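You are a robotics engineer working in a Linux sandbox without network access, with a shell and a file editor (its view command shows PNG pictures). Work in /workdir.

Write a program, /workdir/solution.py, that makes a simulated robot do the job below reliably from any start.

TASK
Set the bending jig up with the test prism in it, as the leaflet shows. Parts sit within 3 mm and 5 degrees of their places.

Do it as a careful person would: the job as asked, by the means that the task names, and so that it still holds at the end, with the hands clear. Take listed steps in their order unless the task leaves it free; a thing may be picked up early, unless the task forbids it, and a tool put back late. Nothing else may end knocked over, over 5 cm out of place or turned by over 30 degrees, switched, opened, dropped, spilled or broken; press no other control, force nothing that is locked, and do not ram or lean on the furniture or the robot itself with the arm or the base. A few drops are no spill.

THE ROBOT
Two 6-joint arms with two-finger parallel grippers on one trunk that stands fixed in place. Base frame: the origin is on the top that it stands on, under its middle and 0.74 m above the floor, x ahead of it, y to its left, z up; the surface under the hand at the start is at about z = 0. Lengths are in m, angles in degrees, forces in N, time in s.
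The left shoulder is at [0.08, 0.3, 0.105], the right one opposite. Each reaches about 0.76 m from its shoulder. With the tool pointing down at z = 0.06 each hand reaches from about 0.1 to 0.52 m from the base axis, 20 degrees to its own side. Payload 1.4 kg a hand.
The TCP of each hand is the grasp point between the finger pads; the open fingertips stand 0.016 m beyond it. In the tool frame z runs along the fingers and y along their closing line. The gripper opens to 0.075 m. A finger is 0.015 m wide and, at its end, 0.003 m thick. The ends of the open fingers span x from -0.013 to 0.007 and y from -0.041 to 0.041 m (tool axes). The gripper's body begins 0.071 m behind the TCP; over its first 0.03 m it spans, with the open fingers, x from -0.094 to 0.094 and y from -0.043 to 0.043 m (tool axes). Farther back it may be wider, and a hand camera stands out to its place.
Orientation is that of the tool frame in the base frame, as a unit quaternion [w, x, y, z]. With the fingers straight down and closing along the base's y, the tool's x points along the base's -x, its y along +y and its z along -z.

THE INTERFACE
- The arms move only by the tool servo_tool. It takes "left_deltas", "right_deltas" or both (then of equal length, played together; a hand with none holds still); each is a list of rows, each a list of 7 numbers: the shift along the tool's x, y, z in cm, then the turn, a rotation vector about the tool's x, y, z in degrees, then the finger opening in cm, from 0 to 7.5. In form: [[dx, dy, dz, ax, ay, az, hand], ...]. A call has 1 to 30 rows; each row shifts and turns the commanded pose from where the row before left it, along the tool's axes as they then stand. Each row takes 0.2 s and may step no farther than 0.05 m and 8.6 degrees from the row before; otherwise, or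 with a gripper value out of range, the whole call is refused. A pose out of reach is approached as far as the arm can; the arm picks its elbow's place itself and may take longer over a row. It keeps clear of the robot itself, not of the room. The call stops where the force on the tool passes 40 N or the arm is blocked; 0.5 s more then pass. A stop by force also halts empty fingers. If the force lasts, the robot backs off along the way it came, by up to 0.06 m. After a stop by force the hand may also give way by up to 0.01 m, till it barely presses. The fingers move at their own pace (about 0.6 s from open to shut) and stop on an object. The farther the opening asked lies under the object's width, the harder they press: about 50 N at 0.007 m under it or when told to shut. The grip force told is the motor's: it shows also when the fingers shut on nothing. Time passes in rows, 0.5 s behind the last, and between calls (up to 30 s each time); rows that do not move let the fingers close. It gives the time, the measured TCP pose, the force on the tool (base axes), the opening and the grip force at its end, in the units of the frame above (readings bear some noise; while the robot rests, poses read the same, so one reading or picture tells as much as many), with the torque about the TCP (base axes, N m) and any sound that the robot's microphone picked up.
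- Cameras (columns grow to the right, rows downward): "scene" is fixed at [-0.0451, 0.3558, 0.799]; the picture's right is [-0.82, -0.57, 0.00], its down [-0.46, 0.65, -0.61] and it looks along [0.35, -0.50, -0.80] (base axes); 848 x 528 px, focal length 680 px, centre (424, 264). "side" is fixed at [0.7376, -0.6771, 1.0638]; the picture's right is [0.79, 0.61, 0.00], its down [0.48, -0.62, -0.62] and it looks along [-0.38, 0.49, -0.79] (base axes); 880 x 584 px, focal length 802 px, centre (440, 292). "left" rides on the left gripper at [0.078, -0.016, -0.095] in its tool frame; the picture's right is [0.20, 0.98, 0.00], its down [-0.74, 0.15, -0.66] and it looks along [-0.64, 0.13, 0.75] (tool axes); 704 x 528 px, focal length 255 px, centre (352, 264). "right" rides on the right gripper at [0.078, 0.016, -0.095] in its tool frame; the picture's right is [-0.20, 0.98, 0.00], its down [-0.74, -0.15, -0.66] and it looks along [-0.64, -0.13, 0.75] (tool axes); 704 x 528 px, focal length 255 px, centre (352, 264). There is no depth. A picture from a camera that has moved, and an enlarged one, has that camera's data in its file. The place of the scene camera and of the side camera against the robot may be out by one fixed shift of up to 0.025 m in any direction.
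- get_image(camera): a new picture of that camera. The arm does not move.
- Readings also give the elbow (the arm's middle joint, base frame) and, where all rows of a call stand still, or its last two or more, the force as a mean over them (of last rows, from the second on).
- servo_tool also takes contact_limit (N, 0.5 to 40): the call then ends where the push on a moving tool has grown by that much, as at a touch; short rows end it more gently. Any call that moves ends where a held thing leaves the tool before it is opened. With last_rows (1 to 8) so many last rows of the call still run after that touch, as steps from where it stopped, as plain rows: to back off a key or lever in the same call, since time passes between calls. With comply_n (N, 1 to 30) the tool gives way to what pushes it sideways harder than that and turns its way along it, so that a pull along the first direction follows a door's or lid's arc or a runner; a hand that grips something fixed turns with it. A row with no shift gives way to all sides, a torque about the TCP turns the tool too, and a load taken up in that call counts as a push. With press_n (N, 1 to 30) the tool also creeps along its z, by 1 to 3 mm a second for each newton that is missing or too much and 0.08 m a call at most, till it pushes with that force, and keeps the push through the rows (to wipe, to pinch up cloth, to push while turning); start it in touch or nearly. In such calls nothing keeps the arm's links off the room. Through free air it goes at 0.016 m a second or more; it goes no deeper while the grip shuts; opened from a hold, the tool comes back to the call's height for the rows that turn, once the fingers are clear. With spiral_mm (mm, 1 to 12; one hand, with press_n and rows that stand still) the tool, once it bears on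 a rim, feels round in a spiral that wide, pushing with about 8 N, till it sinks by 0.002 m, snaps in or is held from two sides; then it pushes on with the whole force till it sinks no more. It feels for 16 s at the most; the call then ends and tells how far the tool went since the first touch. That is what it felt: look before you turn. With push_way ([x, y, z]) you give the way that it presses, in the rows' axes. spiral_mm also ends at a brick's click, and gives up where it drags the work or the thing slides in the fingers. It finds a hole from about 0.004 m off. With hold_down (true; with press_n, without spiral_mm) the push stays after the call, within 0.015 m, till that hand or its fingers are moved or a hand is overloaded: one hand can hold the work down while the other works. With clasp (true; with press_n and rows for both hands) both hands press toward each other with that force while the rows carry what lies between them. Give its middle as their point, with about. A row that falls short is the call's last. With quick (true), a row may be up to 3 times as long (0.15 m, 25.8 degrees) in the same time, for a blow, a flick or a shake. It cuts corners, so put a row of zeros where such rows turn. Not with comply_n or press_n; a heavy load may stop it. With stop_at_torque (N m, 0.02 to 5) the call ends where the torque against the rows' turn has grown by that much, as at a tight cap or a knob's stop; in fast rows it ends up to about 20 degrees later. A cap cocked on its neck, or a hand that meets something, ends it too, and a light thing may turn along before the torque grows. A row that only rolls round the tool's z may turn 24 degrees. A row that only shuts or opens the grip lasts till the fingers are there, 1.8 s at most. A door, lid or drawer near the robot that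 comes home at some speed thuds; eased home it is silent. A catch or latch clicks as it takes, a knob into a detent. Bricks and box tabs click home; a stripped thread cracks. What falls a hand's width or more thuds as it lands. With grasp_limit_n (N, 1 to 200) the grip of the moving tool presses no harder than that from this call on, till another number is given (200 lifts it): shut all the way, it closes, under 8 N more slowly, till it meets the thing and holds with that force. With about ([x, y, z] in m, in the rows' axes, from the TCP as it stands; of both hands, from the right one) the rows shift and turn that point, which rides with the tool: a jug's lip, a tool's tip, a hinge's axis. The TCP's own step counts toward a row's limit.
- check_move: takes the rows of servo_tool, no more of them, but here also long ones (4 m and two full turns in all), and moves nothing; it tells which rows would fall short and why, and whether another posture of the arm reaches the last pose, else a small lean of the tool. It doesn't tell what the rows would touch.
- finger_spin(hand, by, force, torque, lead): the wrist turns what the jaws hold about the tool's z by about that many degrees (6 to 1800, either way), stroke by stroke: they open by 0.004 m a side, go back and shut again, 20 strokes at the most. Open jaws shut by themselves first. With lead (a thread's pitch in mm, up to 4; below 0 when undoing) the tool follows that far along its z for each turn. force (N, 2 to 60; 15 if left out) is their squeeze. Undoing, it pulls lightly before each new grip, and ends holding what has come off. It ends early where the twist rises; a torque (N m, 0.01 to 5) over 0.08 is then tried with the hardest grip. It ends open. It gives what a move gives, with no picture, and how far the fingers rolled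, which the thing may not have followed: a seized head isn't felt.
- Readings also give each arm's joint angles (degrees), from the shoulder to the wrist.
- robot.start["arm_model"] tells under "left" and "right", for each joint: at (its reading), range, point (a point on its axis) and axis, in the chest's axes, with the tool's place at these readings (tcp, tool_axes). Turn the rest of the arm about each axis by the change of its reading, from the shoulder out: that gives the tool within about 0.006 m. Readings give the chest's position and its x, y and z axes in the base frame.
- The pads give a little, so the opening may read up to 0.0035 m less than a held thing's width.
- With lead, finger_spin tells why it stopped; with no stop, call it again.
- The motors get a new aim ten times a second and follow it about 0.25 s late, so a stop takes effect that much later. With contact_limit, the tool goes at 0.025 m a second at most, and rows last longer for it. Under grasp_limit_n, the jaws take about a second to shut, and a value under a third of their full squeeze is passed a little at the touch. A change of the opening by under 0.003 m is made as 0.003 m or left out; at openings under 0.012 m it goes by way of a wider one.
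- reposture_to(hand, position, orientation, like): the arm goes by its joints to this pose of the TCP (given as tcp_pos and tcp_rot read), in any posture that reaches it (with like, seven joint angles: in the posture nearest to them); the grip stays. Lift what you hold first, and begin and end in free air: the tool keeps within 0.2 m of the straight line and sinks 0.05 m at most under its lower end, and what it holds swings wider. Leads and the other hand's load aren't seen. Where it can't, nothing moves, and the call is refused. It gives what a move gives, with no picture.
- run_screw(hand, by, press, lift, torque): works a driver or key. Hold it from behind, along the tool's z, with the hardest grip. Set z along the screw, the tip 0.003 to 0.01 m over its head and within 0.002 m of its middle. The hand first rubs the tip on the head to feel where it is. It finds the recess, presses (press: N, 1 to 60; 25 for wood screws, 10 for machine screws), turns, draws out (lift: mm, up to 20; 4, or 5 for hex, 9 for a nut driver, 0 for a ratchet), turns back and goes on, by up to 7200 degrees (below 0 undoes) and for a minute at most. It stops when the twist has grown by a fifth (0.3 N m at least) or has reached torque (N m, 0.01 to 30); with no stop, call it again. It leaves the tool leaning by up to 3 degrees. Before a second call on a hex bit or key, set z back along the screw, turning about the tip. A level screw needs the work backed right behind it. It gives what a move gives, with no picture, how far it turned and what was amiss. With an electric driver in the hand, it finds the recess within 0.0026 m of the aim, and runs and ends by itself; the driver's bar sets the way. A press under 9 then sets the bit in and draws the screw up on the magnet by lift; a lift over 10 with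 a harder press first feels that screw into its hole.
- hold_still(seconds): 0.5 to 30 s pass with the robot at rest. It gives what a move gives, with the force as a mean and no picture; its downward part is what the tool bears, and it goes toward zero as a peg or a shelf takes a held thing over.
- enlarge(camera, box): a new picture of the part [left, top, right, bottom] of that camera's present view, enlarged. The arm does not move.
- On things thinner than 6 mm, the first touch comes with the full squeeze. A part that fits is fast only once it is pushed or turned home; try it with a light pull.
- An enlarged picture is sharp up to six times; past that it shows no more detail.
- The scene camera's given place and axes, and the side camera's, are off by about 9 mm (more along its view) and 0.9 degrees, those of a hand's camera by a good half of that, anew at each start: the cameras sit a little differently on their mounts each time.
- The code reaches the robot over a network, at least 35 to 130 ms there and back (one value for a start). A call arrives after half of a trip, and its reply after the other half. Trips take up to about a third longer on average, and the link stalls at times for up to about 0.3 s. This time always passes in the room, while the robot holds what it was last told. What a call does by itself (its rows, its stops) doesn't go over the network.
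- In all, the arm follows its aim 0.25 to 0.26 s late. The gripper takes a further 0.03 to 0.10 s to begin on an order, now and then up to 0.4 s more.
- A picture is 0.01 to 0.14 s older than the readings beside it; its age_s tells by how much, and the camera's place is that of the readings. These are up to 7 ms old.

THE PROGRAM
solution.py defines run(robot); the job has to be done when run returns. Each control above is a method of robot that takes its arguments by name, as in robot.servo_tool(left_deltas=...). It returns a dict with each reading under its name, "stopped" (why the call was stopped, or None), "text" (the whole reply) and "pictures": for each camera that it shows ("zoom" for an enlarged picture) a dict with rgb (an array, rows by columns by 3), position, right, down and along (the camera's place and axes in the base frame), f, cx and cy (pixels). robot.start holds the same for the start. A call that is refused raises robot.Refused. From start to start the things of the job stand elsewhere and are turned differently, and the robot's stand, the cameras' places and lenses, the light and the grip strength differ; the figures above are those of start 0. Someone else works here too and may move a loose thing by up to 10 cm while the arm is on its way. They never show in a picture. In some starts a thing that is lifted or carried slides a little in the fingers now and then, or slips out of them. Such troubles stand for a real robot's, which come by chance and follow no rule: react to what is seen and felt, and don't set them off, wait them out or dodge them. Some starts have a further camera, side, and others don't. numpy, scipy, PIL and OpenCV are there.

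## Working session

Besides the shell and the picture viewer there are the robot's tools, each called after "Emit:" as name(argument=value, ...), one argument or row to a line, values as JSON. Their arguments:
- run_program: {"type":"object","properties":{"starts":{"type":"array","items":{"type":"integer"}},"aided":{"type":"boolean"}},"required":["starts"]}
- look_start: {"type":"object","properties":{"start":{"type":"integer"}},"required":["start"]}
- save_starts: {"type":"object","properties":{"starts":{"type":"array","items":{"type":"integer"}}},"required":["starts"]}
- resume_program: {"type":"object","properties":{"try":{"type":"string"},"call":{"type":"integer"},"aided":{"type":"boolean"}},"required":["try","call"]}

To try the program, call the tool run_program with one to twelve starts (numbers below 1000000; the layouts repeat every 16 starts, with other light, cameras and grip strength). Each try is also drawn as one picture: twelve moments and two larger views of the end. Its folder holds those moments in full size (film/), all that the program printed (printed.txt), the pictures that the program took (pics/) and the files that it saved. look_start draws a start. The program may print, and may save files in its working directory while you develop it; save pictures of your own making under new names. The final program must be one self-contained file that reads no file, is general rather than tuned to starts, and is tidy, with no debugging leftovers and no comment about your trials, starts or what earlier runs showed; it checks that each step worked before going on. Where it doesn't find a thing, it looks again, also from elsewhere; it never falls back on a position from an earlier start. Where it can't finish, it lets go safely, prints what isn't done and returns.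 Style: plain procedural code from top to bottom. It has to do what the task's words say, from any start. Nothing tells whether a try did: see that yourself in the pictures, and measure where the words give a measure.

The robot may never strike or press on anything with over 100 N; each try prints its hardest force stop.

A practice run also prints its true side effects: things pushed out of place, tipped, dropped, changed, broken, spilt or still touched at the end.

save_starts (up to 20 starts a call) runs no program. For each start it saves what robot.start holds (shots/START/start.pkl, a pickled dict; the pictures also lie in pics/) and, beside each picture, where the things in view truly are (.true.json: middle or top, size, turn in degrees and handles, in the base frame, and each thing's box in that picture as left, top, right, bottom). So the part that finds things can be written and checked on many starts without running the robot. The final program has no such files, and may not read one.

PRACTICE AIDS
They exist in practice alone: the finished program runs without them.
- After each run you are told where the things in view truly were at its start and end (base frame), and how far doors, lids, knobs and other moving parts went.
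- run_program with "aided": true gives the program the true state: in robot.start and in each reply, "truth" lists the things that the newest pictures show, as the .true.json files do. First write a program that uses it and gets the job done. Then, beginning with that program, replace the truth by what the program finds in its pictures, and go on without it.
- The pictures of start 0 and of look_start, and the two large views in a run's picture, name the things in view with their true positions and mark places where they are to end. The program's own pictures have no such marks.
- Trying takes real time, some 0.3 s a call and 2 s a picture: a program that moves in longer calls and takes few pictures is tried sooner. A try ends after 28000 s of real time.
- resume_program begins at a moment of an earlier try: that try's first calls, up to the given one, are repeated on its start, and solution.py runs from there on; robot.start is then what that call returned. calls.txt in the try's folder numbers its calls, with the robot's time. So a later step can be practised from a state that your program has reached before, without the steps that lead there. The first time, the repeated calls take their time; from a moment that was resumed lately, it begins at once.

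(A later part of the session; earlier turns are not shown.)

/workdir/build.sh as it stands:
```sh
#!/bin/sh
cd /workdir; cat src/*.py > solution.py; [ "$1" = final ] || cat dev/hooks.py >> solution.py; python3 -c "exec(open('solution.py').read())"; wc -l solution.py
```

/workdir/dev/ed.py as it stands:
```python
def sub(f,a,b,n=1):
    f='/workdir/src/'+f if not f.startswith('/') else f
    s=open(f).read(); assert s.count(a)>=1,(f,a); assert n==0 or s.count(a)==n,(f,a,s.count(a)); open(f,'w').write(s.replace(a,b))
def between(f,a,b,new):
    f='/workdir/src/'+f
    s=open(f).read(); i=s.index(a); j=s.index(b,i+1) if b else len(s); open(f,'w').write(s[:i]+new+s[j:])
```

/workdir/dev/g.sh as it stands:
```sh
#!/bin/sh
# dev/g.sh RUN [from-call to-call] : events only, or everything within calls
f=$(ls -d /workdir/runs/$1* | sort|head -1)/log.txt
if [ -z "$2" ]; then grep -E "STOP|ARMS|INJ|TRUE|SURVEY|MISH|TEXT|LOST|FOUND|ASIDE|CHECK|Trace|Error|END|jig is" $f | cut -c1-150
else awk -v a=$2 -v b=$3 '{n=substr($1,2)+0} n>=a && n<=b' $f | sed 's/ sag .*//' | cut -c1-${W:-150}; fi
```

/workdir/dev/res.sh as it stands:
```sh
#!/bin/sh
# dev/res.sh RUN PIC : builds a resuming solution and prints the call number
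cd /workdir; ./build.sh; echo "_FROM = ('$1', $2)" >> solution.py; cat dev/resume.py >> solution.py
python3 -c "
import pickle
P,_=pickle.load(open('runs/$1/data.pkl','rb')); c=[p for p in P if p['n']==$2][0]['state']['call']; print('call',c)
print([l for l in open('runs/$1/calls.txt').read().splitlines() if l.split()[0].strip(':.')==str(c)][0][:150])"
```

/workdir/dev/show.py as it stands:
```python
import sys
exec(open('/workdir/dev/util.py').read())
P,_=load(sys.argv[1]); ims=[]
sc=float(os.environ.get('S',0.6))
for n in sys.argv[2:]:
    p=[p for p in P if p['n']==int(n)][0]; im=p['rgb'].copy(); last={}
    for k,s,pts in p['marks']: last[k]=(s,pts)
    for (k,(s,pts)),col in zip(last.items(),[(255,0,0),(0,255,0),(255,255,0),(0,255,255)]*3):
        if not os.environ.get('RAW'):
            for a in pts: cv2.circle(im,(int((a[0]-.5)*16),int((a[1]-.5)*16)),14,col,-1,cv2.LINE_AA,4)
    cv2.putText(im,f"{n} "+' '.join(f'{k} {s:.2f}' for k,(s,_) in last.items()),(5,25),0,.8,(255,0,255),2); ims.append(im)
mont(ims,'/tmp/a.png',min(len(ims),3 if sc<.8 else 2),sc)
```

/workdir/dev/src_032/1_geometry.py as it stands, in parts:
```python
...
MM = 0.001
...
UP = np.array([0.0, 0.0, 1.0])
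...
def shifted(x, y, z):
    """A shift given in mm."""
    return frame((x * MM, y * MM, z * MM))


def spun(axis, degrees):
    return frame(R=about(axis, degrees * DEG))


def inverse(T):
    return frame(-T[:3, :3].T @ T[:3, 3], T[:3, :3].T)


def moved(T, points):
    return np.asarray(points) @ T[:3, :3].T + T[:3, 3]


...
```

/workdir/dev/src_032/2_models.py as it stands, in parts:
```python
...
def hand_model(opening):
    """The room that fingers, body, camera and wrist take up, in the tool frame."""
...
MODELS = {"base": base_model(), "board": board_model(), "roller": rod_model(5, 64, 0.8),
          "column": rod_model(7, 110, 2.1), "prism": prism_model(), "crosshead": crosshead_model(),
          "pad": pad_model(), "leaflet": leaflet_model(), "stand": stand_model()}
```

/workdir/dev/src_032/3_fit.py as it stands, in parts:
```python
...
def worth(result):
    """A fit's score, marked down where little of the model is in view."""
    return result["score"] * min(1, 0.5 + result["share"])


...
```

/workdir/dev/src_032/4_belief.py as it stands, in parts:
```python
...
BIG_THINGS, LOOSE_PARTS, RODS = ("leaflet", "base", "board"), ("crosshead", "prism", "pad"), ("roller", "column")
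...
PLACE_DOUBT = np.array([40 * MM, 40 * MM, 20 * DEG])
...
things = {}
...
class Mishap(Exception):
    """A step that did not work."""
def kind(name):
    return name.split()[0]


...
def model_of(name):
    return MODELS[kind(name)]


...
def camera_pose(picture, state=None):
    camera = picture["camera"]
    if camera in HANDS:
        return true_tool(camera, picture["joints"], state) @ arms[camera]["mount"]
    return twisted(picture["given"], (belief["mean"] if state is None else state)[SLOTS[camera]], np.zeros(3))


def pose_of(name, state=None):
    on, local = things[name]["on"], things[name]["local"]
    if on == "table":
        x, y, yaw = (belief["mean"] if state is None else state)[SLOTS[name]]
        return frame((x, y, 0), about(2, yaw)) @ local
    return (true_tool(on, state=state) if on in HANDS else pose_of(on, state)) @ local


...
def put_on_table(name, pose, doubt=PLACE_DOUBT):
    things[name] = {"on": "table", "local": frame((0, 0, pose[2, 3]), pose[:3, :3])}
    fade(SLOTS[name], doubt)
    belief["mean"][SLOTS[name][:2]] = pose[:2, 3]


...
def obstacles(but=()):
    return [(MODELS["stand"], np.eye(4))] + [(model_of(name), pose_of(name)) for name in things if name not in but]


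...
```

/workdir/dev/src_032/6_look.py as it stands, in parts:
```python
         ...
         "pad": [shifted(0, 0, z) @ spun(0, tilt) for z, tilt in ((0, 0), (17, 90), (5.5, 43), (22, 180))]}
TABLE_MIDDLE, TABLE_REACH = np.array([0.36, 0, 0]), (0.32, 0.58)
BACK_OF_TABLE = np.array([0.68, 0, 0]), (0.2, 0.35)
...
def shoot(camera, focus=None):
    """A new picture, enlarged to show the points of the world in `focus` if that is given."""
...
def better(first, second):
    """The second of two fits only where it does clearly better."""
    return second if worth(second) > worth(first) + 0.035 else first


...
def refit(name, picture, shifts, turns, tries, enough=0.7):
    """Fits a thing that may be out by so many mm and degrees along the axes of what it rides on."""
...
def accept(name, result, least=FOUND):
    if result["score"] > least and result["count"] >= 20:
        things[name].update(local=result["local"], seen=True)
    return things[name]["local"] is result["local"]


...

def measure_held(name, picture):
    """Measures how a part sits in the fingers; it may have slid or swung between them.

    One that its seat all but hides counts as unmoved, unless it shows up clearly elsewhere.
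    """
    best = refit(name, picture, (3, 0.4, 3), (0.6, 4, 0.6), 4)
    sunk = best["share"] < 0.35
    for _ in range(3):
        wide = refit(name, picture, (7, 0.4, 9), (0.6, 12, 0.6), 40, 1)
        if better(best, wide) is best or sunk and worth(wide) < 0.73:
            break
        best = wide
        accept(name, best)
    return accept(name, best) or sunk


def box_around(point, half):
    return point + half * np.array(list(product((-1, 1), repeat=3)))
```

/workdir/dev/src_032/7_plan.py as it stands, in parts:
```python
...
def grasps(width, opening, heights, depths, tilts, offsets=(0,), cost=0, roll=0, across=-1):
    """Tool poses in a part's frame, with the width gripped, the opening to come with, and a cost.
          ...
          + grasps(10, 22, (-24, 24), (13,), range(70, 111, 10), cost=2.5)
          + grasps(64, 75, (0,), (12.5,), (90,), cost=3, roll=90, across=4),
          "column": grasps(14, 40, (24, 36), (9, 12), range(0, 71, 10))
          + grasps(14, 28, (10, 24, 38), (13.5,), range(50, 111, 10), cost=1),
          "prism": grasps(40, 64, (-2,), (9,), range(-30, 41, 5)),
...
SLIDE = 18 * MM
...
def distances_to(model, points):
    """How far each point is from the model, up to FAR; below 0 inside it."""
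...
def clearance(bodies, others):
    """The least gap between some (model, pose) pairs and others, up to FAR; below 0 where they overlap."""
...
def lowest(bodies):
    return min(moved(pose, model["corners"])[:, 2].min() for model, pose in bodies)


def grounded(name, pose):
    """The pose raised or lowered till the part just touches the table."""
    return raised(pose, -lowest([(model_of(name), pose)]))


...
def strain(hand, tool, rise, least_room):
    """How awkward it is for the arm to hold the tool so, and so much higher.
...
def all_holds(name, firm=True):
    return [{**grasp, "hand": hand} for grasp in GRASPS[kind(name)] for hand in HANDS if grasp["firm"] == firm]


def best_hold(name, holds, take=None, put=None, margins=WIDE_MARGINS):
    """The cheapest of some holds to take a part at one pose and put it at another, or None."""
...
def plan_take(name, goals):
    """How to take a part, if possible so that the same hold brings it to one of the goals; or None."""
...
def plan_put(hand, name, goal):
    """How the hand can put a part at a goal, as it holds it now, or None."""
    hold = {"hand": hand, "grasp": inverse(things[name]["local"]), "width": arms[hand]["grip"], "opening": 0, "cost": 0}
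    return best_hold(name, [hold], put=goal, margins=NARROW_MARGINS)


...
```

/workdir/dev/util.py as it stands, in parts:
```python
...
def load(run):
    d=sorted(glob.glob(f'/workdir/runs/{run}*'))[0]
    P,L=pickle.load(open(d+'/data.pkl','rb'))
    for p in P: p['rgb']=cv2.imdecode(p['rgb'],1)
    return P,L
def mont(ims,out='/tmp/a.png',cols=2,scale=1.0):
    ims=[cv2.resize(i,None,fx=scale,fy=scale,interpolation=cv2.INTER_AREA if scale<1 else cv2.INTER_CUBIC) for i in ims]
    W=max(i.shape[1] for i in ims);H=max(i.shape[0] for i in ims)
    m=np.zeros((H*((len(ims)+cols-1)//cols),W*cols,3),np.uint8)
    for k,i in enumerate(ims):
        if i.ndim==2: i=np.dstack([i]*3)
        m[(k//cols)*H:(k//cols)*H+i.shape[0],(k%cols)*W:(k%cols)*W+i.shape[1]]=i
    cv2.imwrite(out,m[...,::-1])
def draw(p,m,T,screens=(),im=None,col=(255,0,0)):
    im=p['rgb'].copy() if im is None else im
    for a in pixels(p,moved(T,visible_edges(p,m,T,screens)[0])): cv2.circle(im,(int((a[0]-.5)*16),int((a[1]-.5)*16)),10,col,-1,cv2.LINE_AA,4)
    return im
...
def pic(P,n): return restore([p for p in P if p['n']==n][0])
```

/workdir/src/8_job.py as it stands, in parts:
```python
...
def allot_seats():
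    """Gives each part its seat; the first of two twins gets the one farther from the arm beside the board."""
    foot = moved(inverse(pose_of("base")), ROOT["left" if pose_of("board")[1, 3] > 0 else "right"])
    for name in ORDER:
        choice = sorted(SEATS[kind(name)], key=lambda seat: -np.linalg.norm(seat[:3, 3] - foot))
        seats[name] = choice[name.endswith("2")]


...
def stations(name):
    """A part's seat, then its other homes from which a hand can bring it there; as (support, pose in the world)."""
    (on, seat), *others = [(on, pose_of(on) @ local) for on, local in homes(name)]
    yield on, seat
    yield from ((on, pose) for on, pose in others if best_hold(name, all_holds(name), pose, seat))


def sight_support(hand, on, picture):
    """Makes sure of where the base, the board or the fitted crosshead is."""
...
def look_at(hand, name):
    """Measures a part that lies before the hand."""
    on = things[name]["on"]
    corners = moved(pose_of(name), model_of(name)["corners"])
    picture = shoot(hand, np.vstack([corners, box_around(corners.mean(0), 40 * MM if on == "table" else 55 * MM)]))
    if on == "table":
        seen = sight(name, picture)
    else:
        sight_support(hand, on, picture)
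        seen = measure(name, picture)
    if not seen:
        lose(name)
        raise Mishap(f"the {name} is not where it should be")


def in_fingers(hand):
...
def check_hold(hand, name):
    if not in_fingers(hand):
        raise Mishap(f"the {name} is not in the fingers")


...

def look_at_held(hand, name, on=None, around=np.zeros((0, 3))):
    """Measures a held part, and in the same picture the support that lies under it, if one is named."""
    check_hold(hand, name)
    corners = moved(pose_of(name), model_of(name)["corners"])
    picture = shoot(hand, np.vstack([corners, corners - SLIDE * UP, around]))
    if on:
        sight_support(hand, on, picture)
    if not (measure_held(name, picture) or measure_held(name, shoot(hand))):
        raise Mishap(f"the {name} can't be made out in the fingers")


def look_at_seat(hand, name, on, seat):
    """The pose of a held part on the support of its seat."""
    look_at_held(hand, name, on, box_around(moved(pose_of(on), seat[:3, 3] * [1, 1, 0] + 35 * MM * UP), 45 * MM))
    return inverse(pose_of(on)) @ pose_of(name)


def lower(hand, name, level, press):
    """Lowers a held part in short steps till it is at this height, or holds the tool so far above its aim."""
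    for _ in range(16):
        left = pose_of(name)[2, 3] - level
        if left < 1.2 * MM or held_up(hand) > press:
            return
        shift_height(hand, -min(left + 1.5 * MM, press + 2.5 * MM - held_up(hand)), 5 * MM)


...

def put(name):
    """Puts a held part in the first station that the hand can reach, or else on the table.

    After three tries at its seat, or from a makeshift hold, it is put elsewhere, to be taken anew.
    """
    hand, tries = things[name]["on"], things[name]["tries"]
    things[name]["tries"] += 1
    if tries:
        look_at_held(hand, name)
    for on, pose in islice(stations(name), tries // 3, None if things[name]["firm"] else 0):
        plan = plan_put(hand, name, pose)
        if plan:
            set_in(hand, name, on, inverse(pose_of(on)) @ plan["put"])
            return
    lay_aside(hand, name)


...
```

View /tmp/a.png

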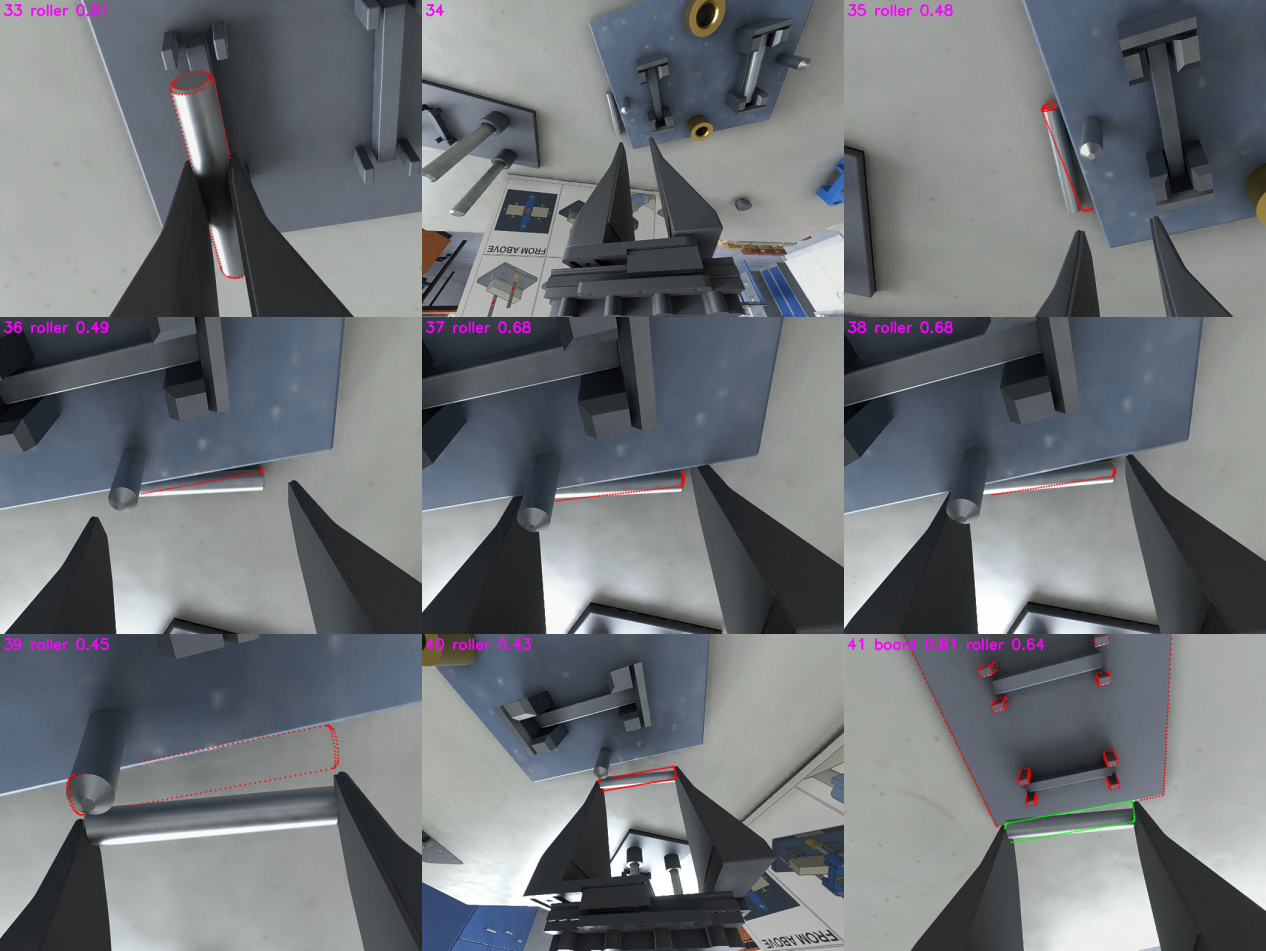

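```bash
cd /workdir && grep -c "made out in the fingers" runs/02[2-9]*/log.txt runs/03*/log.txt | grep -v ":0" ; cat > /tmp/e.py <<'EOF'
exec(open('/workdir/dev/ed.py').read())
between("6_look.py", 'def measure_held', 'def box_around', '''def measure_held(name, picture):
    """Measures how a part sits in the fingers; it may have slid or swung between them, or be held askew by its ends.

    One that its seat all but hides counts as unmoved, unless it shows up clearly elsewhere.
    """
    by_ends = kind(name) in RODS and abs(things[name]["local"][1, 2]) > 0.9
    skew = 4 if by_ends else 0.6
    best = refit(name, picture, (3, 0.4, 3), (skew, 4, skew), 4)
    sunk = best["share"] < 0.35
    for _ in range(3):
        wide = refit(name, picture, (7, 0.4, 9), (skew, 12, skew), 40, 1)
        if better(best, wide) is best or sunk and worth(wide) < 0.73:
            break
        best = wide
        accept(name, best)
    return accept(name, best) or sunk


def check_way_up(name, picture):
    """The pad's disc looks alike from both sides, so its stem is looked for on either."""
    if name != "pad":
        return
    results = []
    for _ in range(2):
        results.append(refit(name, picture, (3, 3, 3), (3, 3, 3), 8, 1))
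        things[name]["local"] = things[name]["local"] @ PAD_FLIP
    if worth(results[1]) > worth(results[0]) + 0.06:
        things[name]["local"] = results[1]["local"]
        if things[name]["on"] == "table":
            put_on_table(name, grounded(name, pose_of(name)), PLACE_DOUBT / 4)
        raise Mishap("the pad is the other way up")


''')
sub("6_look.py", 'TABLE_MIDDLE, TABLE_REACH =', 'PAD_FLIP = shifted(0, 0, 28) @ spun(0, 180)\nTABLE_MIDDLE, TABLE_REACH =')
sub("8_job.py", '''        raise Mishap(f"the {name} is not where it should be")
''', '''        raise Mishap(f"the {name} is not where it should be")
    check_way_up(name, picture)
''')
between("8_job.py", 'def look_at_held', 'def lower', '''def look_at_held(hand, name, on=None, around=np.zeros((0, 3))):
    """Measures a held part, and in the same picture the support under it, if one is named; tells whether it shows."""
    check_hold(hand, name)
    corners = moved(pose_of(name), model_of(name)["corners"])
    picture = shoot(hand, np.vstack([corners, corners - SLIDE * UP, around]))
    if on:
        sight_support(hand, on, picture)
    return measure_held(name, picture) or measure_held(name, shoot(hand))


def look_at_seat(hand, name, on, seat):
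    """The pose of a held part on the support of its seat."""
    around = box_around(moved(pose_of(on), seat[:3, 3] * [1, 1, 0] + 35 * MM * UP), 45 * MM)
    if not look_at_held(hand, name, on, around):
        raise Mishap(f"the {name} can't be made out in the fingers")
    return inverse(pose_of(on)) @ pose_of(name)


''')
between("8_job.py", 'def put(name)', '        plan = plan_put(hand, name, pose)', '''def put(name):
    """Puts a held part in the first station that the hand can reach, or else on the table.

    After three tries at its seat, or from a makeshift or unclear hold, it is put elsewhere, to be taken anew.
    """
    hand, tries = things[name]["on"], things[name]["tries"]
    things[name]["tries"] += 1
    sure = (not tries or look_at_held(hand, name)) and things[name]["firm"]
    for on, pose in islice(stations(name), tries // 3, None if sure else 0):
''')
EOF
python3 /tmp/e.py && ./build.sh && cat dev/resume.py && dev/g.sh 032_start211 95 135 | head -70
```

```text
runs/032_start211/log.txt:11
2046 solution.py


# ======== resume from a picture of an earlier run
def _resume(robot):
    P, _ = _pickle.load(open("/workdir/runs/%s/data.pkl" % _FROM[0], "rb"))
    st = [p for p in P if p["n"] == _FROM[1]][0]["state"]
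    tried_poses.update({n: [] for n in ORDER}); things.update(st["things"]); belief.update(st["belief"]); arms.update(st["arms"]); rig["robot"] = robot
    cams = list(HANDS) + sorted({p["camera"] for p in P} - set(HANDS))
    robot.start = {"pictures": {c: robot.get_image(camera=c)["pictures"][c] for c in cams}}
    allot_seats()
    for name in ORDER:
        if not persist(name, advance, is_fitted, 24):
            give_up(name)
            break
    for hand in HANDS:
        go_away(hand)
    print([n for n in ORDER if not is_fitted(n)])
_run = _resume
[95 224s]   swing r z=43 err [ 0.1 -0.8 -0.8] 0.2 F [-5. -3. -1.] w=75.0
[96 226s]   shift r z=19 err [0.5 0.1 1.7] 0.1 F [ 0. -0.  2.] w=75.0
[97 226s]   fit #38 right f479 roller s=0.64 sh=0.35 chi=1 [ 0.7  0.3 -1.6] [-0.2 -0.7 -0.1]
[97 226s]   fit #38 right f479 roller s=0.68 sh=0.35 chi=0 [ 0.5  0.5 -1.6] [ 0.5 -1.  -0. ]
[98 227s]   shift r z=17 err [0.6 0.3 1.4] 0.3 F [ 1. -1.  2.] w=75.0
[99 228s]   shift r z=17 err [0.5 0.4 1.2] 0.4 F [ 0. -1.  2.] w=75.0
[100 229s]   fingers right 0 62.7 50.6
[101 232s]   shift r z=50 err [ 0.2  0.6 -4.4] 0.7 F [-0.  0. -3.] w=62.7
[102 232s]   fit #39 right f848 roller s=0.44 sh=0.64 chi=0 [-0.2 -0.3 -0. ] [ 0.   0.  -0.1]
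[102 232s]   fit #39 right f848 roller s=0.45 sh=0.89 chi=2 [ 2.  10.5 -0.1] [-0.2  0.2  6. ]
[103 232s]   rss 155 229
[103 232s]   fit #40 right f255 roller s=0.43 sh=0.67 chi=0 [ 0.1 -0.9 -0.2] [ 0.   0.  -0.4]
[103 232s]   fit #40 right f255 roller s=0.43 sh=0.59 chi=0 [-0.7 -0.7 -0.1] [ 0.1 -0.  -0.3]
[103 232s] MISHAP the roller 2 can't be made out in the fingers
[104 235s]   shift r z=70 err [0.6 0.7 0.3] 0.3 F [-0. -2. -4.] w=62.7
[104 235s] PLAN roller 2 None
[104 235s] PLAN roller 2 ('right', 0.17, [-28, 27, 92, 60, 1, 76], [4.0, 0.0, 13.0], 0)
[106 244s]   swing r z=67 err [-3.8  1.8  2. ] 0.6 F [-5.  1. -1.] w=62.7
[107 244s]   fit #41 right f430 board s=0.81 sh=0.39 chi=1 [-1.2 -0.3 -0. ] [-0.2  0.  -0. ]
[107 244s]   fit #41 right f430 board s=0.81 sh=0.39 chi=0 [-1.2 -0.2 -0.2] [-0.3 -0.2 -0.1]
[107 244s]   fit #41 right f430 roller s=0.64 sh=0.74 chi=0 [ 0.  -0.7 -0.2] [ 0.   0.1 -0.3]
[107 244s]   fit #41 right f430 roller s=0.64 sh=0.74 chi=0 [ 0.  -0.7 -0.2] [ 0.   0.1 -0.4]
[107 244s]   SEAT roller 2 [ 2.1 -2.3 34.9] [ 0.7 -1.  -0.2]
[108 248s]   swing r z=57 err [-1.1 -0.8  2.6] 0.4 F [-1. -1.  2.] w=62.7
[109 250s]   swing r z=57 err [ 0.5 -0.  -1.9] 0.3 F [-2.  0.  1.] w=62.7
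[110 250s]   fit #42 right f409 board s=0.83 sh=0.37 chi=0 [-0.3  0.  -0.1] [-0.  -0.1 -0. ]
[110 250s]   fit #42 right f409 board s=0.83 sh=0.37 chi=0 [-0.3  0.  -0.1] [-0.1 -0.1 -0. ]
[110 250s]   fit #42 right f409 roller s=0.51 sh=0.70 chi=0 [-0.2 -0.7 -0.1] [ 0.1 -0.  -0.3]
[110 250s]   fit #42 right f409 roller s=0.51 sh=0.70 chi=0 [ 0.9 -1.5 -0. ] [ 0.1 -0.  -1. ]
[110 250s]   SEAT roller 2 [ 0.8  0.3 21.3] [-0.2 -0.3 -0. ]
[111 253s]   shift r z=46 err [0.6 0.1 0.5] 0.2 F [ 0. -0.  2.] w=62.7
[112 255s]   shift r z=37 err [ 1.2 -0.1  5.3] 0.2 F [ 4. -1.  5.] w=62.7
[113 256s]   shift r z=34 err [ 1.1 -0.1  7.2] 0.2 F [ 2. -2.  8.] w=62.7
[114 256s]   fit #43 right f382 board s=0.81 sh=0.37 chi=2 [-0.1  0.2 -0.7] [-0.1  0.2 -0. ]
[114 256s]   fit #43 right f382 board s=0.82 sh=0.37 chi=0 [-0.1  0.2 -0.7] [-0.2  0.3 -0.1]
[114 256s]   fit #43 right f382 roller s=0.63 sh=0.74 chi=0 [ 0.5  0.6 -0.1] [ 0.1 -0.1  0.2]
[114 256s]   fit #43 right f382 roller s=0.68 sh=0.68 chi=0 [-0.4 -3.9  0. ] [-0.1  0.1 -2.2]
[114 256s]   fit #43 right f382 roller s=0.68 sh=0.69 chi=0 [ 0.5 -0.4  0. ] [-0.1  0.  -0.2]
[114 256s]   SEAT roller 2 [4.6 1.3 8.3] [ 0.2 -2.7  0.1]
[115 260s]   shift r z=27 err [ 2.2 -0.3 14.4] 0.6 F [ 4. -4. 11.] w=62.7
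[116 260s]   fit #44 right f382 board s=0.79 sh=0.37 chi=1 [-0.1  0.3 -0.5] [-0.  0. -0.]
[116 260s]   fit #44 right f382 board s=0.79 sh=0.36 chi=0 [-0.1  0.4 -0.6] [-0.1 -0.  -0. ]
[116 260s]   fit #44 right f382 roller s=0.67 sh=0.68 chi=0 [-0.1  0.   0. ] [-0.3  0.2  0. ]
[116 260s]   fit #44 right f382 roller s=0.67 sh=0.68 chi=0 [-0.5  0.3 -0.1] [-0.3  0.2  0.4]
[116 260s]   SEAT roller 2 [4.7 2.5 8.1] [ 0.6 -2.8  0.4]
[116 260s] MISHAP the roller 2 does not go home
[117 263s]   shift r z=57 err [ 0.3  1.1 -3.5] 0.3 F [ 1. -2. -4.] w=62.7
[118 263s]   fit #45 right f848 roller s=0.46 sh=0.70 chi=1 [1.4 2.6 0.1] [ 0.  -0.1  1. ]
[118 263s]   fit #45 right f848 roller s=0.47 sh=0.71 chi=0 [2.8 3.1 0.1] [ 0.1 -0.2  1.7]
[119 263s]   fit #46 right f255 roller s=0.50 sh=0.70 chi=1 [1.8 2.9 0.1] [ 0.1 -0.1  1.1]
[119 263s]   fit #46 right f255 roller s=0.54 sh=0.71 chi=1 [2.7 3.1 0.1] [ 0.3 -0.3  1.6]
[119 263s] PLAN roller 2 None
[119 263s] PLAN roller 2 ('right', 0.24, [-32, 31, 88, 63, -10, 71], [1.0, -0.0, 15.0], 0)
[120 270s]   swing r z=67 err [-0.6 -0.5  0.6] 0.1 F [-0. -1.  1.] w=62.7
[121 270s]   fit #47 right f440 board s=0.81 sh=0.41 chi=2 [-0.6  0.3  1.5] [ 0.1  0.  -0. ]
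[121 270s]   fit #47 right f440 board s=0.81 sh=0.41 chi=0 [-0.6  0.3  1.7] [ 0.   0.1 -0.1]
[121 270s]   fit #47 right f440 roller s=0.61 sh=0.70 chi=0 [-0.1 -0.1  0.1] [ 0.1 -0.1 -0. ]
[121 270s]   fit #47 right f440 roller s=0.61 sh=0.70 chi=0 [-0.3  0.   0. ] [ 0.1 -0.1 -0. ]
[121 270s]   SEAT roller 2 [ 1.1 -0.5 31.2] [ 0.  -0.1 -0.3]
[122 274s]   swing r z=58 err [ 0.1 -0.7  0.5] 0.1 F [ 0. -1.  1.] w=62.7
[123 274s]   fit #48 right f418 board s=0.80 sh=0.38 chi=0 [-0.3 -0.2  0.1] [-0.1  0.  -0. ]
[123 274s]   fit #48 right f418 board s=0.80 sh=0.39 chi=0 [-0.4 -0.1  0.3] [-0.1  0.6 -0.1]
[123 274s]   fit #48 right f418 roller s=0.71 sh=0.69 chi=1 [-1.1 -2.2 -0.1] [-0.1  0.1 -0.8]
[123 274s]   fit #48 right f418 roller s=0.71 sh=0.68 chi=0 [-1.  -2.3 -0. ] [-0.1  0.1 -1.3]
[123 274s]   SEAT roller 2 [ 3.2  0.3 24.3] [-0.  -0.9 -0. ]
[124 278s]   swing r z=57 err [ 0.  -0.2 -0.3] 0.1 F [ 0. -1.  1.] w=62.7
[125 278s]   fit #49 right f421 board s=0.80 sh=0.37 chi=0 [-0.1 -0.1 -0.1] [-0.1  0.   0. ]
[125 278s]   fit #49 right f421 board s=0.78 sh=0.38 chi=0 [-0.1 -0.1  0.2] [-0.1  0.5  0. ]
[125 278s]   fit #49 right f421 roller s=0.70 sh=0.68 chi=1 [-1.3 -2.8 -0. ] [-0.1  0.1 -1.1]
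[125 278s]   fit #49 right f421 roller s=0.70 sh=0.68 chi=0 [-0.6 -3.4  0. ] [-0.1  0.  -2.1]
```

```bash
cd /workdir && cat > /tmp/t.py <<'EOF'
exec(open('/workdir/dev/util.py').read())
P,_=load('032_start211'); cur=None; ims=[]
for n in range(39,48):
    p=pic(P,n)
    if cur is not None: things['roller 2']['local']=cur
    ok=measure_held('roller 2',p); cur=things['roller 2']['local']
    r=refit('roller 2',p,(.3,.3,.3),(.3,.3,.3),1)
    print(n,ok,round(r['score'],2),cur[:3,3]/MM,cur[:3,2])
    ims.append(draw(p,MODELS['roller'],inverse(camera_pose(p))@pose_of('roller 2')))
mont(ims,'/tmp/a.png',3,0.6)
EOF
python3 /tmp/t.py; dev/res.sh 032_start211 35
```

```text
39 True 0.91 [ 1.73  0.23 14.09] [-0.1  1.   0. ]
2046 solution.py
call 85
85 197.5 s enlargeTraceback (most recent call last):
  File "/tmp/t.py", line 9, in <module>
    ims.append(draw(p,MODELS['roller'],inverse(camera_pose(p))@pose_of('roller 2')))
               ~~~~^^^^^^^^^^^^^^^^^^^^^^^^^^^^^^^^^^^^^^^^^^^^^^^^^^^^^^^^^^^^^^^^
  File "<string>", line 19, in draw
  File "/workdir/src/3_fit.py", line 93, in visible_edges
    pieces.append((seen, normals, in_view(picture, seen, screens + bodies[:k] + bodies[k + 1:])))
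                                                         ~~~~~~~~^~~~~~~~~~~~
TypeError: can only concatenate tuple (not "list") to tuple
```

View /tmp/a.png

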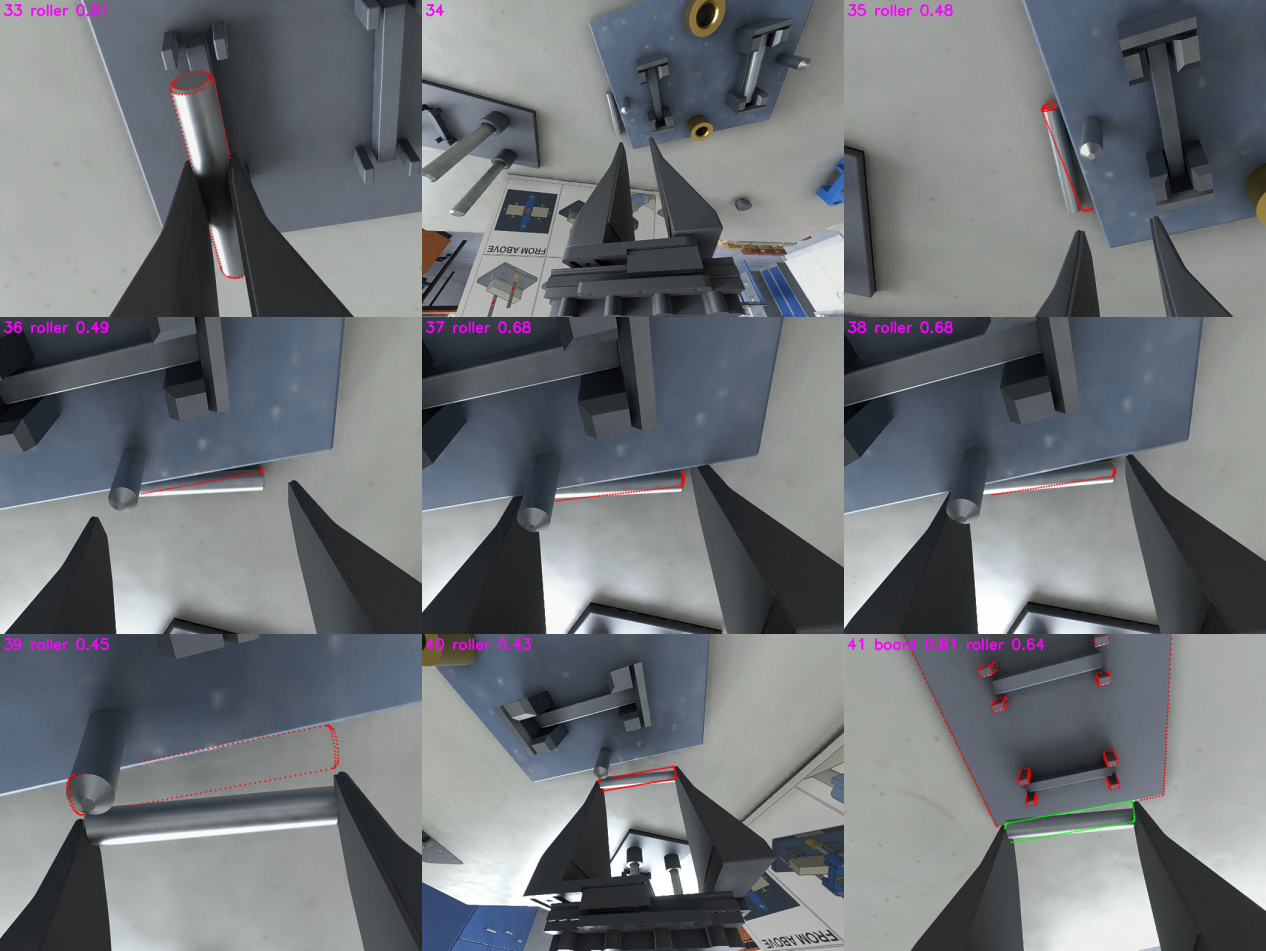

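Emit:
resume_program(
  try="032_start211",
  call=85,
)

```text
start 211: the program ran to its end; ended at 427 s after 83 calls; force stops 0; side effects: none; picture: runs/033_start211/film.png
truly, at the start (base frame, m): bending jig base middle [0.323, -0.036, 0.026], turned -68.0 degrees; support roller middle [0.426, -0.378, 0.021], turned -102.0 degrees; guide column middle [0.408, -0.292, 0.063], turned -102.0 degrees; support roller middle [0.415, -0.432, 0.021], turned -102.0 degrees; guide column middle [0.477, -0.307, 0.063], turned -102.0 degrees; test prism middle [0.284, 0.299, 0.02], turned 31.0 degrees; crosshead middle [0.472, 0.345, 0.019], turned 119.0 degrees; pressure pad middle [0.582, 0.196, 0.011], turned 105.0 degrees; jig parts board middle [0.43, -0.358, 0.016], turned -102.0 degrees; leaflet middle [0.649, -0.137, 0.133], turned -95.0 degrees
truly, at the end (base frame, m): bending jig base middle [0.323, -0.036, 0.026], turned -68.0 degrees; support roller middle [0.303, 0.01, 0.035], turned 112.0 degrees; guide column middle [0.408, -0.292, 0.063], turned -102.0 degrees; support roller middle [0.385, -0.13, 0.005], turned -76.0 degrees; guide column middle [0.477, -0.307, 0.063], turned -102.0 degrees; test prism middle [0.284, 0.299, 0.02], turned 31.0 degrees; crosshead middle [0.472, 0.345, 0.019], turned 119.0 degrees; pressure pad middle [0.582, 0.196, 0.011], turned 105.0 degrees
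Trying again, as the fingers don't get to the roller 2.
Trying again, as the fingers don't get to the roller 2.
Trying again, as the fingers don't get to the roller 2.
Trying again, as the fingers don't get to the roller 2.
Trying again, as the fingers don't get to the roller 2.
['roller 2', 'prism', 'column 1', 'column 2', 'crosshead', 'pad']
```

```bash
cd /workdir && dev/g.sh 033_start211 1 45 | head -70; S=0.6 python3 dev/show.py 033_start211 1 2 3 4 5 6
```

```text
[6 208s]   swing r z=241 err [ 1.4  4.2 -1.7] 0.6 F [-2.  0.  2.] w=21.9
[8 218s]   swing l z=175 err [-0.1  0.5 -0. ] 0.4 F [-0. -1.  2.] w=75.0
[9 218s]   cand #1 left roller 2 [(0.13, [232, -44, 5]), (0.0, [412, -131, 5]), (0.0, [246, -79, 5])]
[9 218s]   fit #1 left f255 board s=0.84 sh=0.65 chi=0 [ 0.3 -0.4 -0.7] [-0.1  0.  -0.1]
[9 218s]   cand #1 left board [(0.59, [429, -351, 0])]
[9 218s]   fit #1 left f255 board s=0.84 sh=0.65 chi=0 [ 1.1  0.1 -1.3] [-0.4 -0.1 -0.2]
[9 218s]   fit #1 left f255 base s=0.80 sh=0.94 chi=0 [-0.3 -0.1 -0.1] [ 0.1 -0.1  0.1]
[9 218s]   fit #1 left f255 base s=0.80 sh=0.94 chi=0 [-0.2 -0.1 -0.1] [ 0.1 -0.1  0.1]
[9 218s]   fit #1 left f255 roller s=0.57 sh=0.66 chi=1 [-0.5 -1.2 -0. ] [-0.1 -0.4  0. ]
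[9 218s]   cand #1 left roller 2 [(0.53, [351, -379, 13]), (0.41, [357, -394, 13]), (0.4, [362, -320, 13])]
[9 218s]   fit #1 left f255 roller s=0.53 sh=1.00 chi=0 [-0.3  0.2  0.2] [0.8 0.9 0. ]
[9 218s]   fit #1 left f255 roller s=0.53 sh=1.00 chi=0 [-0.1  0.1  0.1] [ 0.2  0.3 -0. ]
[9 218s]   cand #1 left roller 2 [(0.67, [407, -409, 24]), (0.37, [398, -379, 24]), (0.28, [401, -382, 24])]
[9 218s]   fit #1 left f255 roller s=0.71 sh=1.00 chi=1 [-0.3  1.5  0.1] [ 5.9  0.6 -0. ]
[9 218s]   fit #1 left f255 roller s=0.73 sh=1.00 chi=3 [-0.7  5.7  1.5] [ 7.1 -0.7  0. ]
[9 218s]   fit #1 left f255 roller s=0.30 sh=0.21 chi=0 [-0.2 -0.2 -0. ] [-0.3  0.2  0. ]
[9 218s]   cand #1 left roller 2 [(0.24, [368, 58, 23]), (0.12, [278, -114, 23]), (0.11, [252, -67, 23])]
[9 218s]   fit #1 left f255 roller s=0.63 sh=0.71 chi=2 [-3.7 -1.1  0.4] [ 0.9 -8.5  0. ]
[9 218s]   cand #1 left roller 2 [(0.61, [330, -76, 37]), (0.45, [383, -88, 37]), (0.4, [345, -67, 37])]
[9 218s]   fit #1 left f255 roller s=0.63 sh=0.66 chi=0 [-0.2  0.3 -0.2] [ 0.6  2.4 -0. ]
[9 218s]   fit #1 left f255 roller s=0.64 sh=0.80 chi=0 [-0.6  0.3  0. ] [ 1.9  1.8 -0. ]
[9 218s]   cand #1 left roller 2 [(0.51, [298, 20, 53]), (0.31, [371, -73, 53]), (0.17, [295, 11, 53])]
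[9 218s]   fit #1 left f255 roller s=0.72 sh=0.96 chi=0 [-0.4  0.4  0.4] [0.7 1.5 0. ]
[9 218s]   fit #1 left f255 roller s=0.62 sh=0.85 chi=0 [ 1.2 -0.6 -0.3] [0.1 1.  0. ]
[9 218s]   cand #1 left roller 2 [(0.37, [284, 41, 85]), (0.24, [362, -158, 85]), (0.15, [327, -143, 85])]
[9 218s]   fit #1 left f255 roller s=0.64 sh=1.00 chi=1 [ 2.7 -2.5 -0.9] [ 0.4 -0.4  0.1]
[9 218s]   fit #1 left f255 roller s=0.40 sh=1.00 chi=1 [-0.1 -2.  -1.3] [-5.  -0.5 -0. ]
[10 218s]   fit #2 left f852 roller s=0.37 sh=0.66 chi=1 [-1.1 -1.3  0.3] [ 0.3 -0.2 -0. ]
[12 245s]   swing l z=250 err [ 0.   0.5 -0.9] 0.2 F [ 2. -0.  4.] w=75.0
[13 245s]   cand #3 scene roller 2 [(0.76, [387, -133, 5]), (0.64, [96, -361, 5]), (0.36, [67, -397, 5])]
[13 245s]   fit #3 scene f725 roller s=0.86 sh=0.75 chi=0 [-6.1 -0.  -0.9] [ 0.  -4.4  0. ]
[13 245s]   fit #3 scene f725 roller s=0.87 sh=0.75 chi=0 [-6.1 -0.1 -0.8] [ 0.3 -4.2  0. ]
[13 245s] FOUND roller 2 table [ 386. -127.    5.] z [-0.97 -0.24  0.  ] # 3
[13 245s] PLAN roller 2 None
[13 245s] PLAN roller 2 None
[13 245s] PLAN roller 2 None
[13 245s] PLAN roller 2 ('right', 6.71, [21, 22, 103, 54, 0, 99], [4.0, 0.0, 12.0], 75)
[15 273s]   swing r z=53 err [ 3.   4.3 -2.5] 1.1 F [ 1. -0.  2.] w=75.0
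[16 273s]   fit #4 right f591 roller s=0.83 sh=0.54 chi=0 [-0.9  0.3 -0.7] [ 0.1  0.  -0.1]
[16 273s]   fit #4 right f591 roller s=0.84 sh=0.53 chi=0 [-1.1  0.6 -0.7] [ 0. -0. -0.]
[17 275s]   swing r z=43 err [-0.  -0.5 -0.8] 0.3 F [ 1. -1.  4.] w=75.0
[18 277s]   shift r z=19 err [ 0.7  0.6 13.8] 0.3 F [ 6. -0. 13.] w=75.0
[19 277s]   fit #5 right f536 roller s=0.86 sh=0.46 chi=1 [-0.8 -0.3 -0.1] [-0.  0. -0.]
[19 277s]   fit #5 right f536 roller s=0.86 sh=0.47 chi=0 [-0.5 -0.8 -0.3] [0.1 0.1 0. ]
[20 278s]   shift r z=44 err [ 1.8  0.8 -2.6] 0.4 F [ 1. -1. -3.] w=75.0
[21 281s]   swing r z=43 err [-0.1  0.7  0.9] 0.2 F [ 0. -1.  3.] w=75.0
[22 282s]   shift r z=17 err [-1.2  0.9 15.6] 0.2 F [ 6.  0. 14.] w=75.0
[23 282s]   fit #6 right f539 roller s=0.84 sh=0.46 chi=0 [-0.1 -0.2  0.2] [-0. -0.  0.]
[23 282s]   fit #6 right f539 roller s=0.84 sh=0.47 chi=0 [-0.1 -0.2  0.3] [-0.  -0.1  0. ]
[24 284s]   shift r z=43 err [0.7 1.5 0.3] 0.2 F [-2. -1. -3.] w=75.0
[25 286s]   swing r z=42 err [ 0.2 -0.3 -1.3] 0.2 F [-0. -1.  3.] w=75.0
[26 288s]   shift r z=20 err [-0.1  0.2 13.7] 0.2 F [ 4. -0. 12.] w=75.0
[27 288s]   fit #7 right f536 roller s=0.84 sh=0.48 chi=0 [-0.2  0.  -0.1] [ 0.  0. -0.]
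[27 288s]   fit #7 right f536 roller s=0.84 sh=0.48 chi=0 [-0.3  0.1 -0.1] [-0. -0. -0.]
[28 290s]   shift r z=45 err [ 0.2  0.5 -2.8] 0.3 F [-2. -2. -4.] w=75.0
[28 290s] MISHAP the fingers don't get to the roller 2
[28 290s] PLAN roller 2 None
[28 290s] PLAN roller 2 None
[28 290s] PLAN roller 2 None
[28 290s] PLAN roller 2 ('right', 7.57, [21, 22, 103, 54, 0, 99], [4.0, 0.0, 12.0], 75)
[29 306s]   swing r z=52 err [-0.2  0.5 -0.1] 0.3 F [-1. -1. -1.] w=75.0
[30 306s]   fit #8 right f585 roller s=0.77 sh=0.56 chi=1 [ 0.8  0.2 -0.3] [ 0.  -0.   0.1]
[30 306s]   fit #8 right f585 roller s=0.78 sh=0.55 chi=0 [ 0.5  0.7 -0.1] [-0.  0. -0.]
[31 309s]   swing r z=43 err [ 0.2  0.5 -0.7] 0.1 F [ 1. -0.  2.] w=75.0
[32 310s]   shift r z=19 err [ 0.2  0.7 14.2] 0.2 F [ 5.  0. 14.] w=75.0
[33 310s]   fit #9 right f539 roller s=0.85 sh=0.46 chi=1 [-0.7 -0.3  0. ] [-0.  0. -0.]
[33 310s]   fit #9 right f539 roller s=0.86 sh=0.46 chi=0 [-0.5 -0.5 -0.1] [ 0.1  0.1 -0. ]
[34 312s]   shift r z=44 err [ 0.5  0.7 -2.5] 0.2 F [ 1. -0. -3.] w=75.0
[35 313s]   shift r z=21 err [ 0.6  0.9 12.8] 0.4 F [ 4.  0. 11.] w=75.0
[36 313s]   rss 144 238
```

View /tmp/a.png

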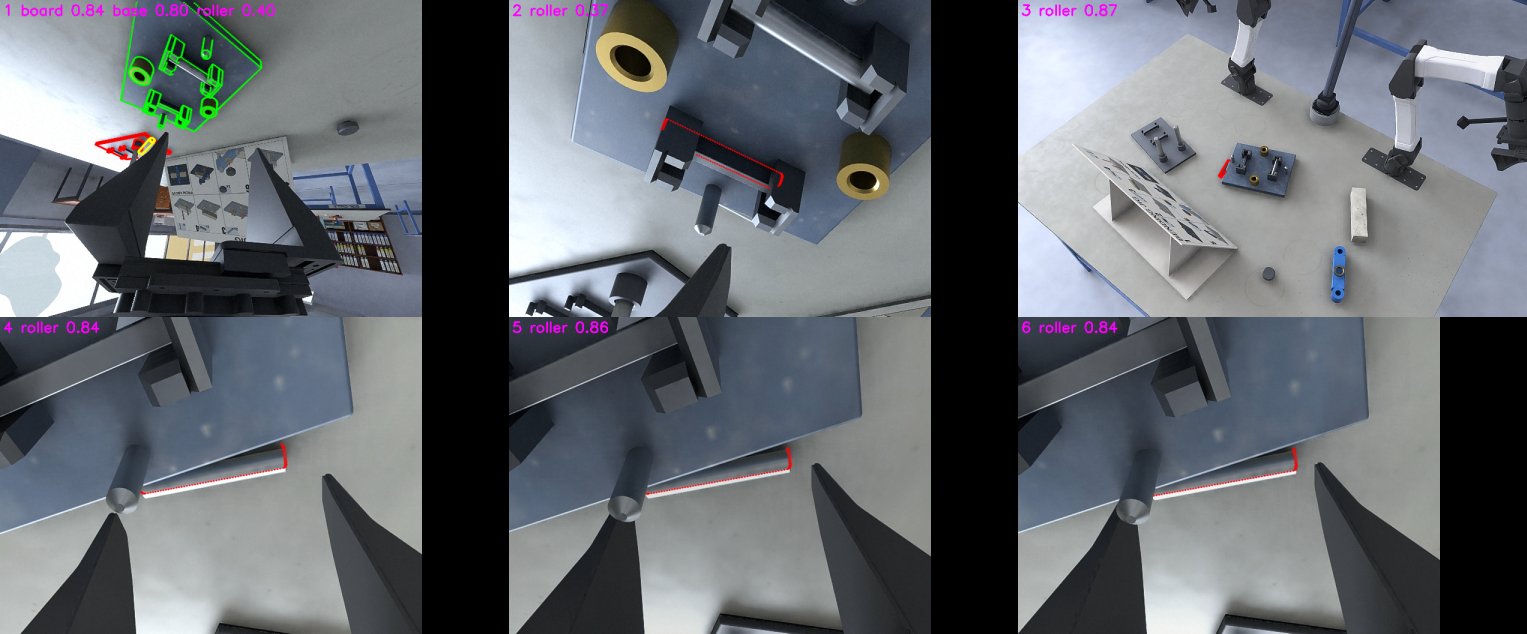

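```bash
cd /workdir && cat > /tmp/e.py <<'EOF'
exec(open('/workdir/dev/ed.py').read())
sub("7_plan.py", '''          + grasps(64, 75, (0,), (12.5,), (90,), cost=3, roll=90, across=4),
''', '''          + grasps(64, 75, (0,), (12.5,), (90,), cost=3, roll=90, across=4)
          + grasps(64, 75, (0,), (13.3,), (90,), cost=3.3, roll=90, across=6),
''')
EOF
python3 /tmp/e.py; cat > /tmp/t.py <<'EOF'
exec(open('/workdir/dev/util.py').read())
P,_=load('033_start211'); p=pic(P,6); allot_seats(); n='roller 2'
for h in all_holds(n)[-4:]:
    r=best_hold(n,[h],pose_of(n))
    if r:
        T=r['take']@r['grasp']; b=[(hand_model(75),T)]
        print(h['hand'],r['cost'],lowest(b)/MM,clearance(b,obstacles([n]))/MM,T[:3,2],T[:3,0])
r=plan_take(n,(pose for _,pose in stations(n))); print(r['cost'], inverse(r['grasp'])[:3,3]/MM)
EOF
python3 /tmp/t.py
```

```text
right 4.973881929054929 2.399999999999989 1.060609933708474 [-0. -0. -1.] [-0.23  0.97 -0.  ]
5.145457120312324 [ 6.   0.  13.3]
```

```bash
cd /workdir && cat > /tmp/t.py <<'EOF'
exec(open('/workdir/dev/util.py').read())
P,_=load('033_start211'); p=pic(P,6); allot_seats(); n='roller 2'
h=all_holds(n)[-1]; r=best_hold(n,[h],pose_of(n))
for a in range(-30,31,10):
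    T=r['take']@spun(2,a)@r['grasp']; b=[(hand_model(75),T)]
    pr=moved(inverse(pose_of('base'))@T,hand_model(75)['probes']); d=distances_to(MODELS['base'],pr); k=d.argmin()
    print(a,round(lowest(b)/MM,1),round(clearance(b,obstacles([n]))/MM,1),round(strain('right',T,0.03,0.02),2),pr[k]/MM,hand_model(75)['probes'][k]/MM)
print(moved(inverse(pose_of('base'))@pose_of(n),[[0,0,.032],[0,0,-.032]])/MM)
EOF
python3 /tmp/t.py
```

```text
-30 2.3 -3.3 inf [ 95.2  -18.89  14.2 ] [  7.   -42.73   2.1 ]
-20 2.2 -2.3 0.8 [ 96.88 -19.14  15.18] [  7.   -42.73   2.1 ]
-10 2.3 -0.8 0.39 [ 98.7  -19.41  15.86] [  7.   -42.73   2.1 ]
0 2.4 1.1 0.29 [100.6 -19.7  16.2] [  7.   -42.73   2.1 ]
10 1.1 0.1 0.33 [100.63 -17.25   2.6 ] [  6.9 -40.3  15.9]
20 -0.4 -23.4 0.49 [100.24 -17.19   2.86] [  6.9 -40.3  15.9]
30 -1.8 -44.7 0.77 [ 99.9  -17.14   3.2 ] [  6.9 -40.3  15.9]
[[103.18  -9.24   5.  ]
 [112.68  54.05   5.  ]]
```

```bash
cd /workdir && cat > /tmp/e.py <<'EOF'
exec(open('/workdir/dev/ed.py').read())
sub("7_plan.py", '''          + grasps(64, 75, (0,), (12.5,), (90,), cost=3, roll=90, across=4)
          + grasps(64, 75, (0,), (13.3,), (90,), cost=3.3, roll=90, across=6),
''', '''          + [entry for skew in (0, 6, -6) for entry in grasps(
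              64, 75, (0,), (13.2,), (90,), cost=3 + abs(skew) / 20, roll=90 + skew, across=4)],
''')
EOF
python3 /tmp/e.py; cat > /tmp/t.py <<'EOF'
exec(open('/workdir/dev/util.py').read())
P,_=load('033_start211'); p=pic(P,6); allot_seats(); n='roller 2'
for h in all_holds(n)[-6:]:
    r=best_hold(n,[h],pose_of(n))
    if r:
        T=r['take']@r['grasp']; b=[(hand_model(75),T)]
        print(h['hand'],r['cost'],lowest(b)/MM,clearance(b,obstacles([n]))/MM,T[:3,2],T[:3,0])
r=plan_take(n,(pose for _,pose in stations(n))); print(r['cost'], inverse(r['grasp'])[:3,3]/MM)
EOF
python3 /tmp/t.py; dev/res.sh 033_start211 4; python3 - <<'EOF'
import pickle
EOF
```

```text
right 4.02094002774338 2.2999999999999896 3.510807694087337 [-0. -0. -1.] [-0.34  0.94 -0.  ]
4.1685698623362955 [ 4.   0.  13.2]
2047 solution.py
call 16
16 35.2 s servo_tool
```

```bash
cd /workdir && sed -n 99,104p runs/033_start211/calls.txt
```

```text
99 269.3 s servo_tool
100 272.7 s servo_tool
101 272.8 s enlarge
102 275.2 s servo_tool
103 276.6 s servo_tool
104 276.7 s enlarge
```

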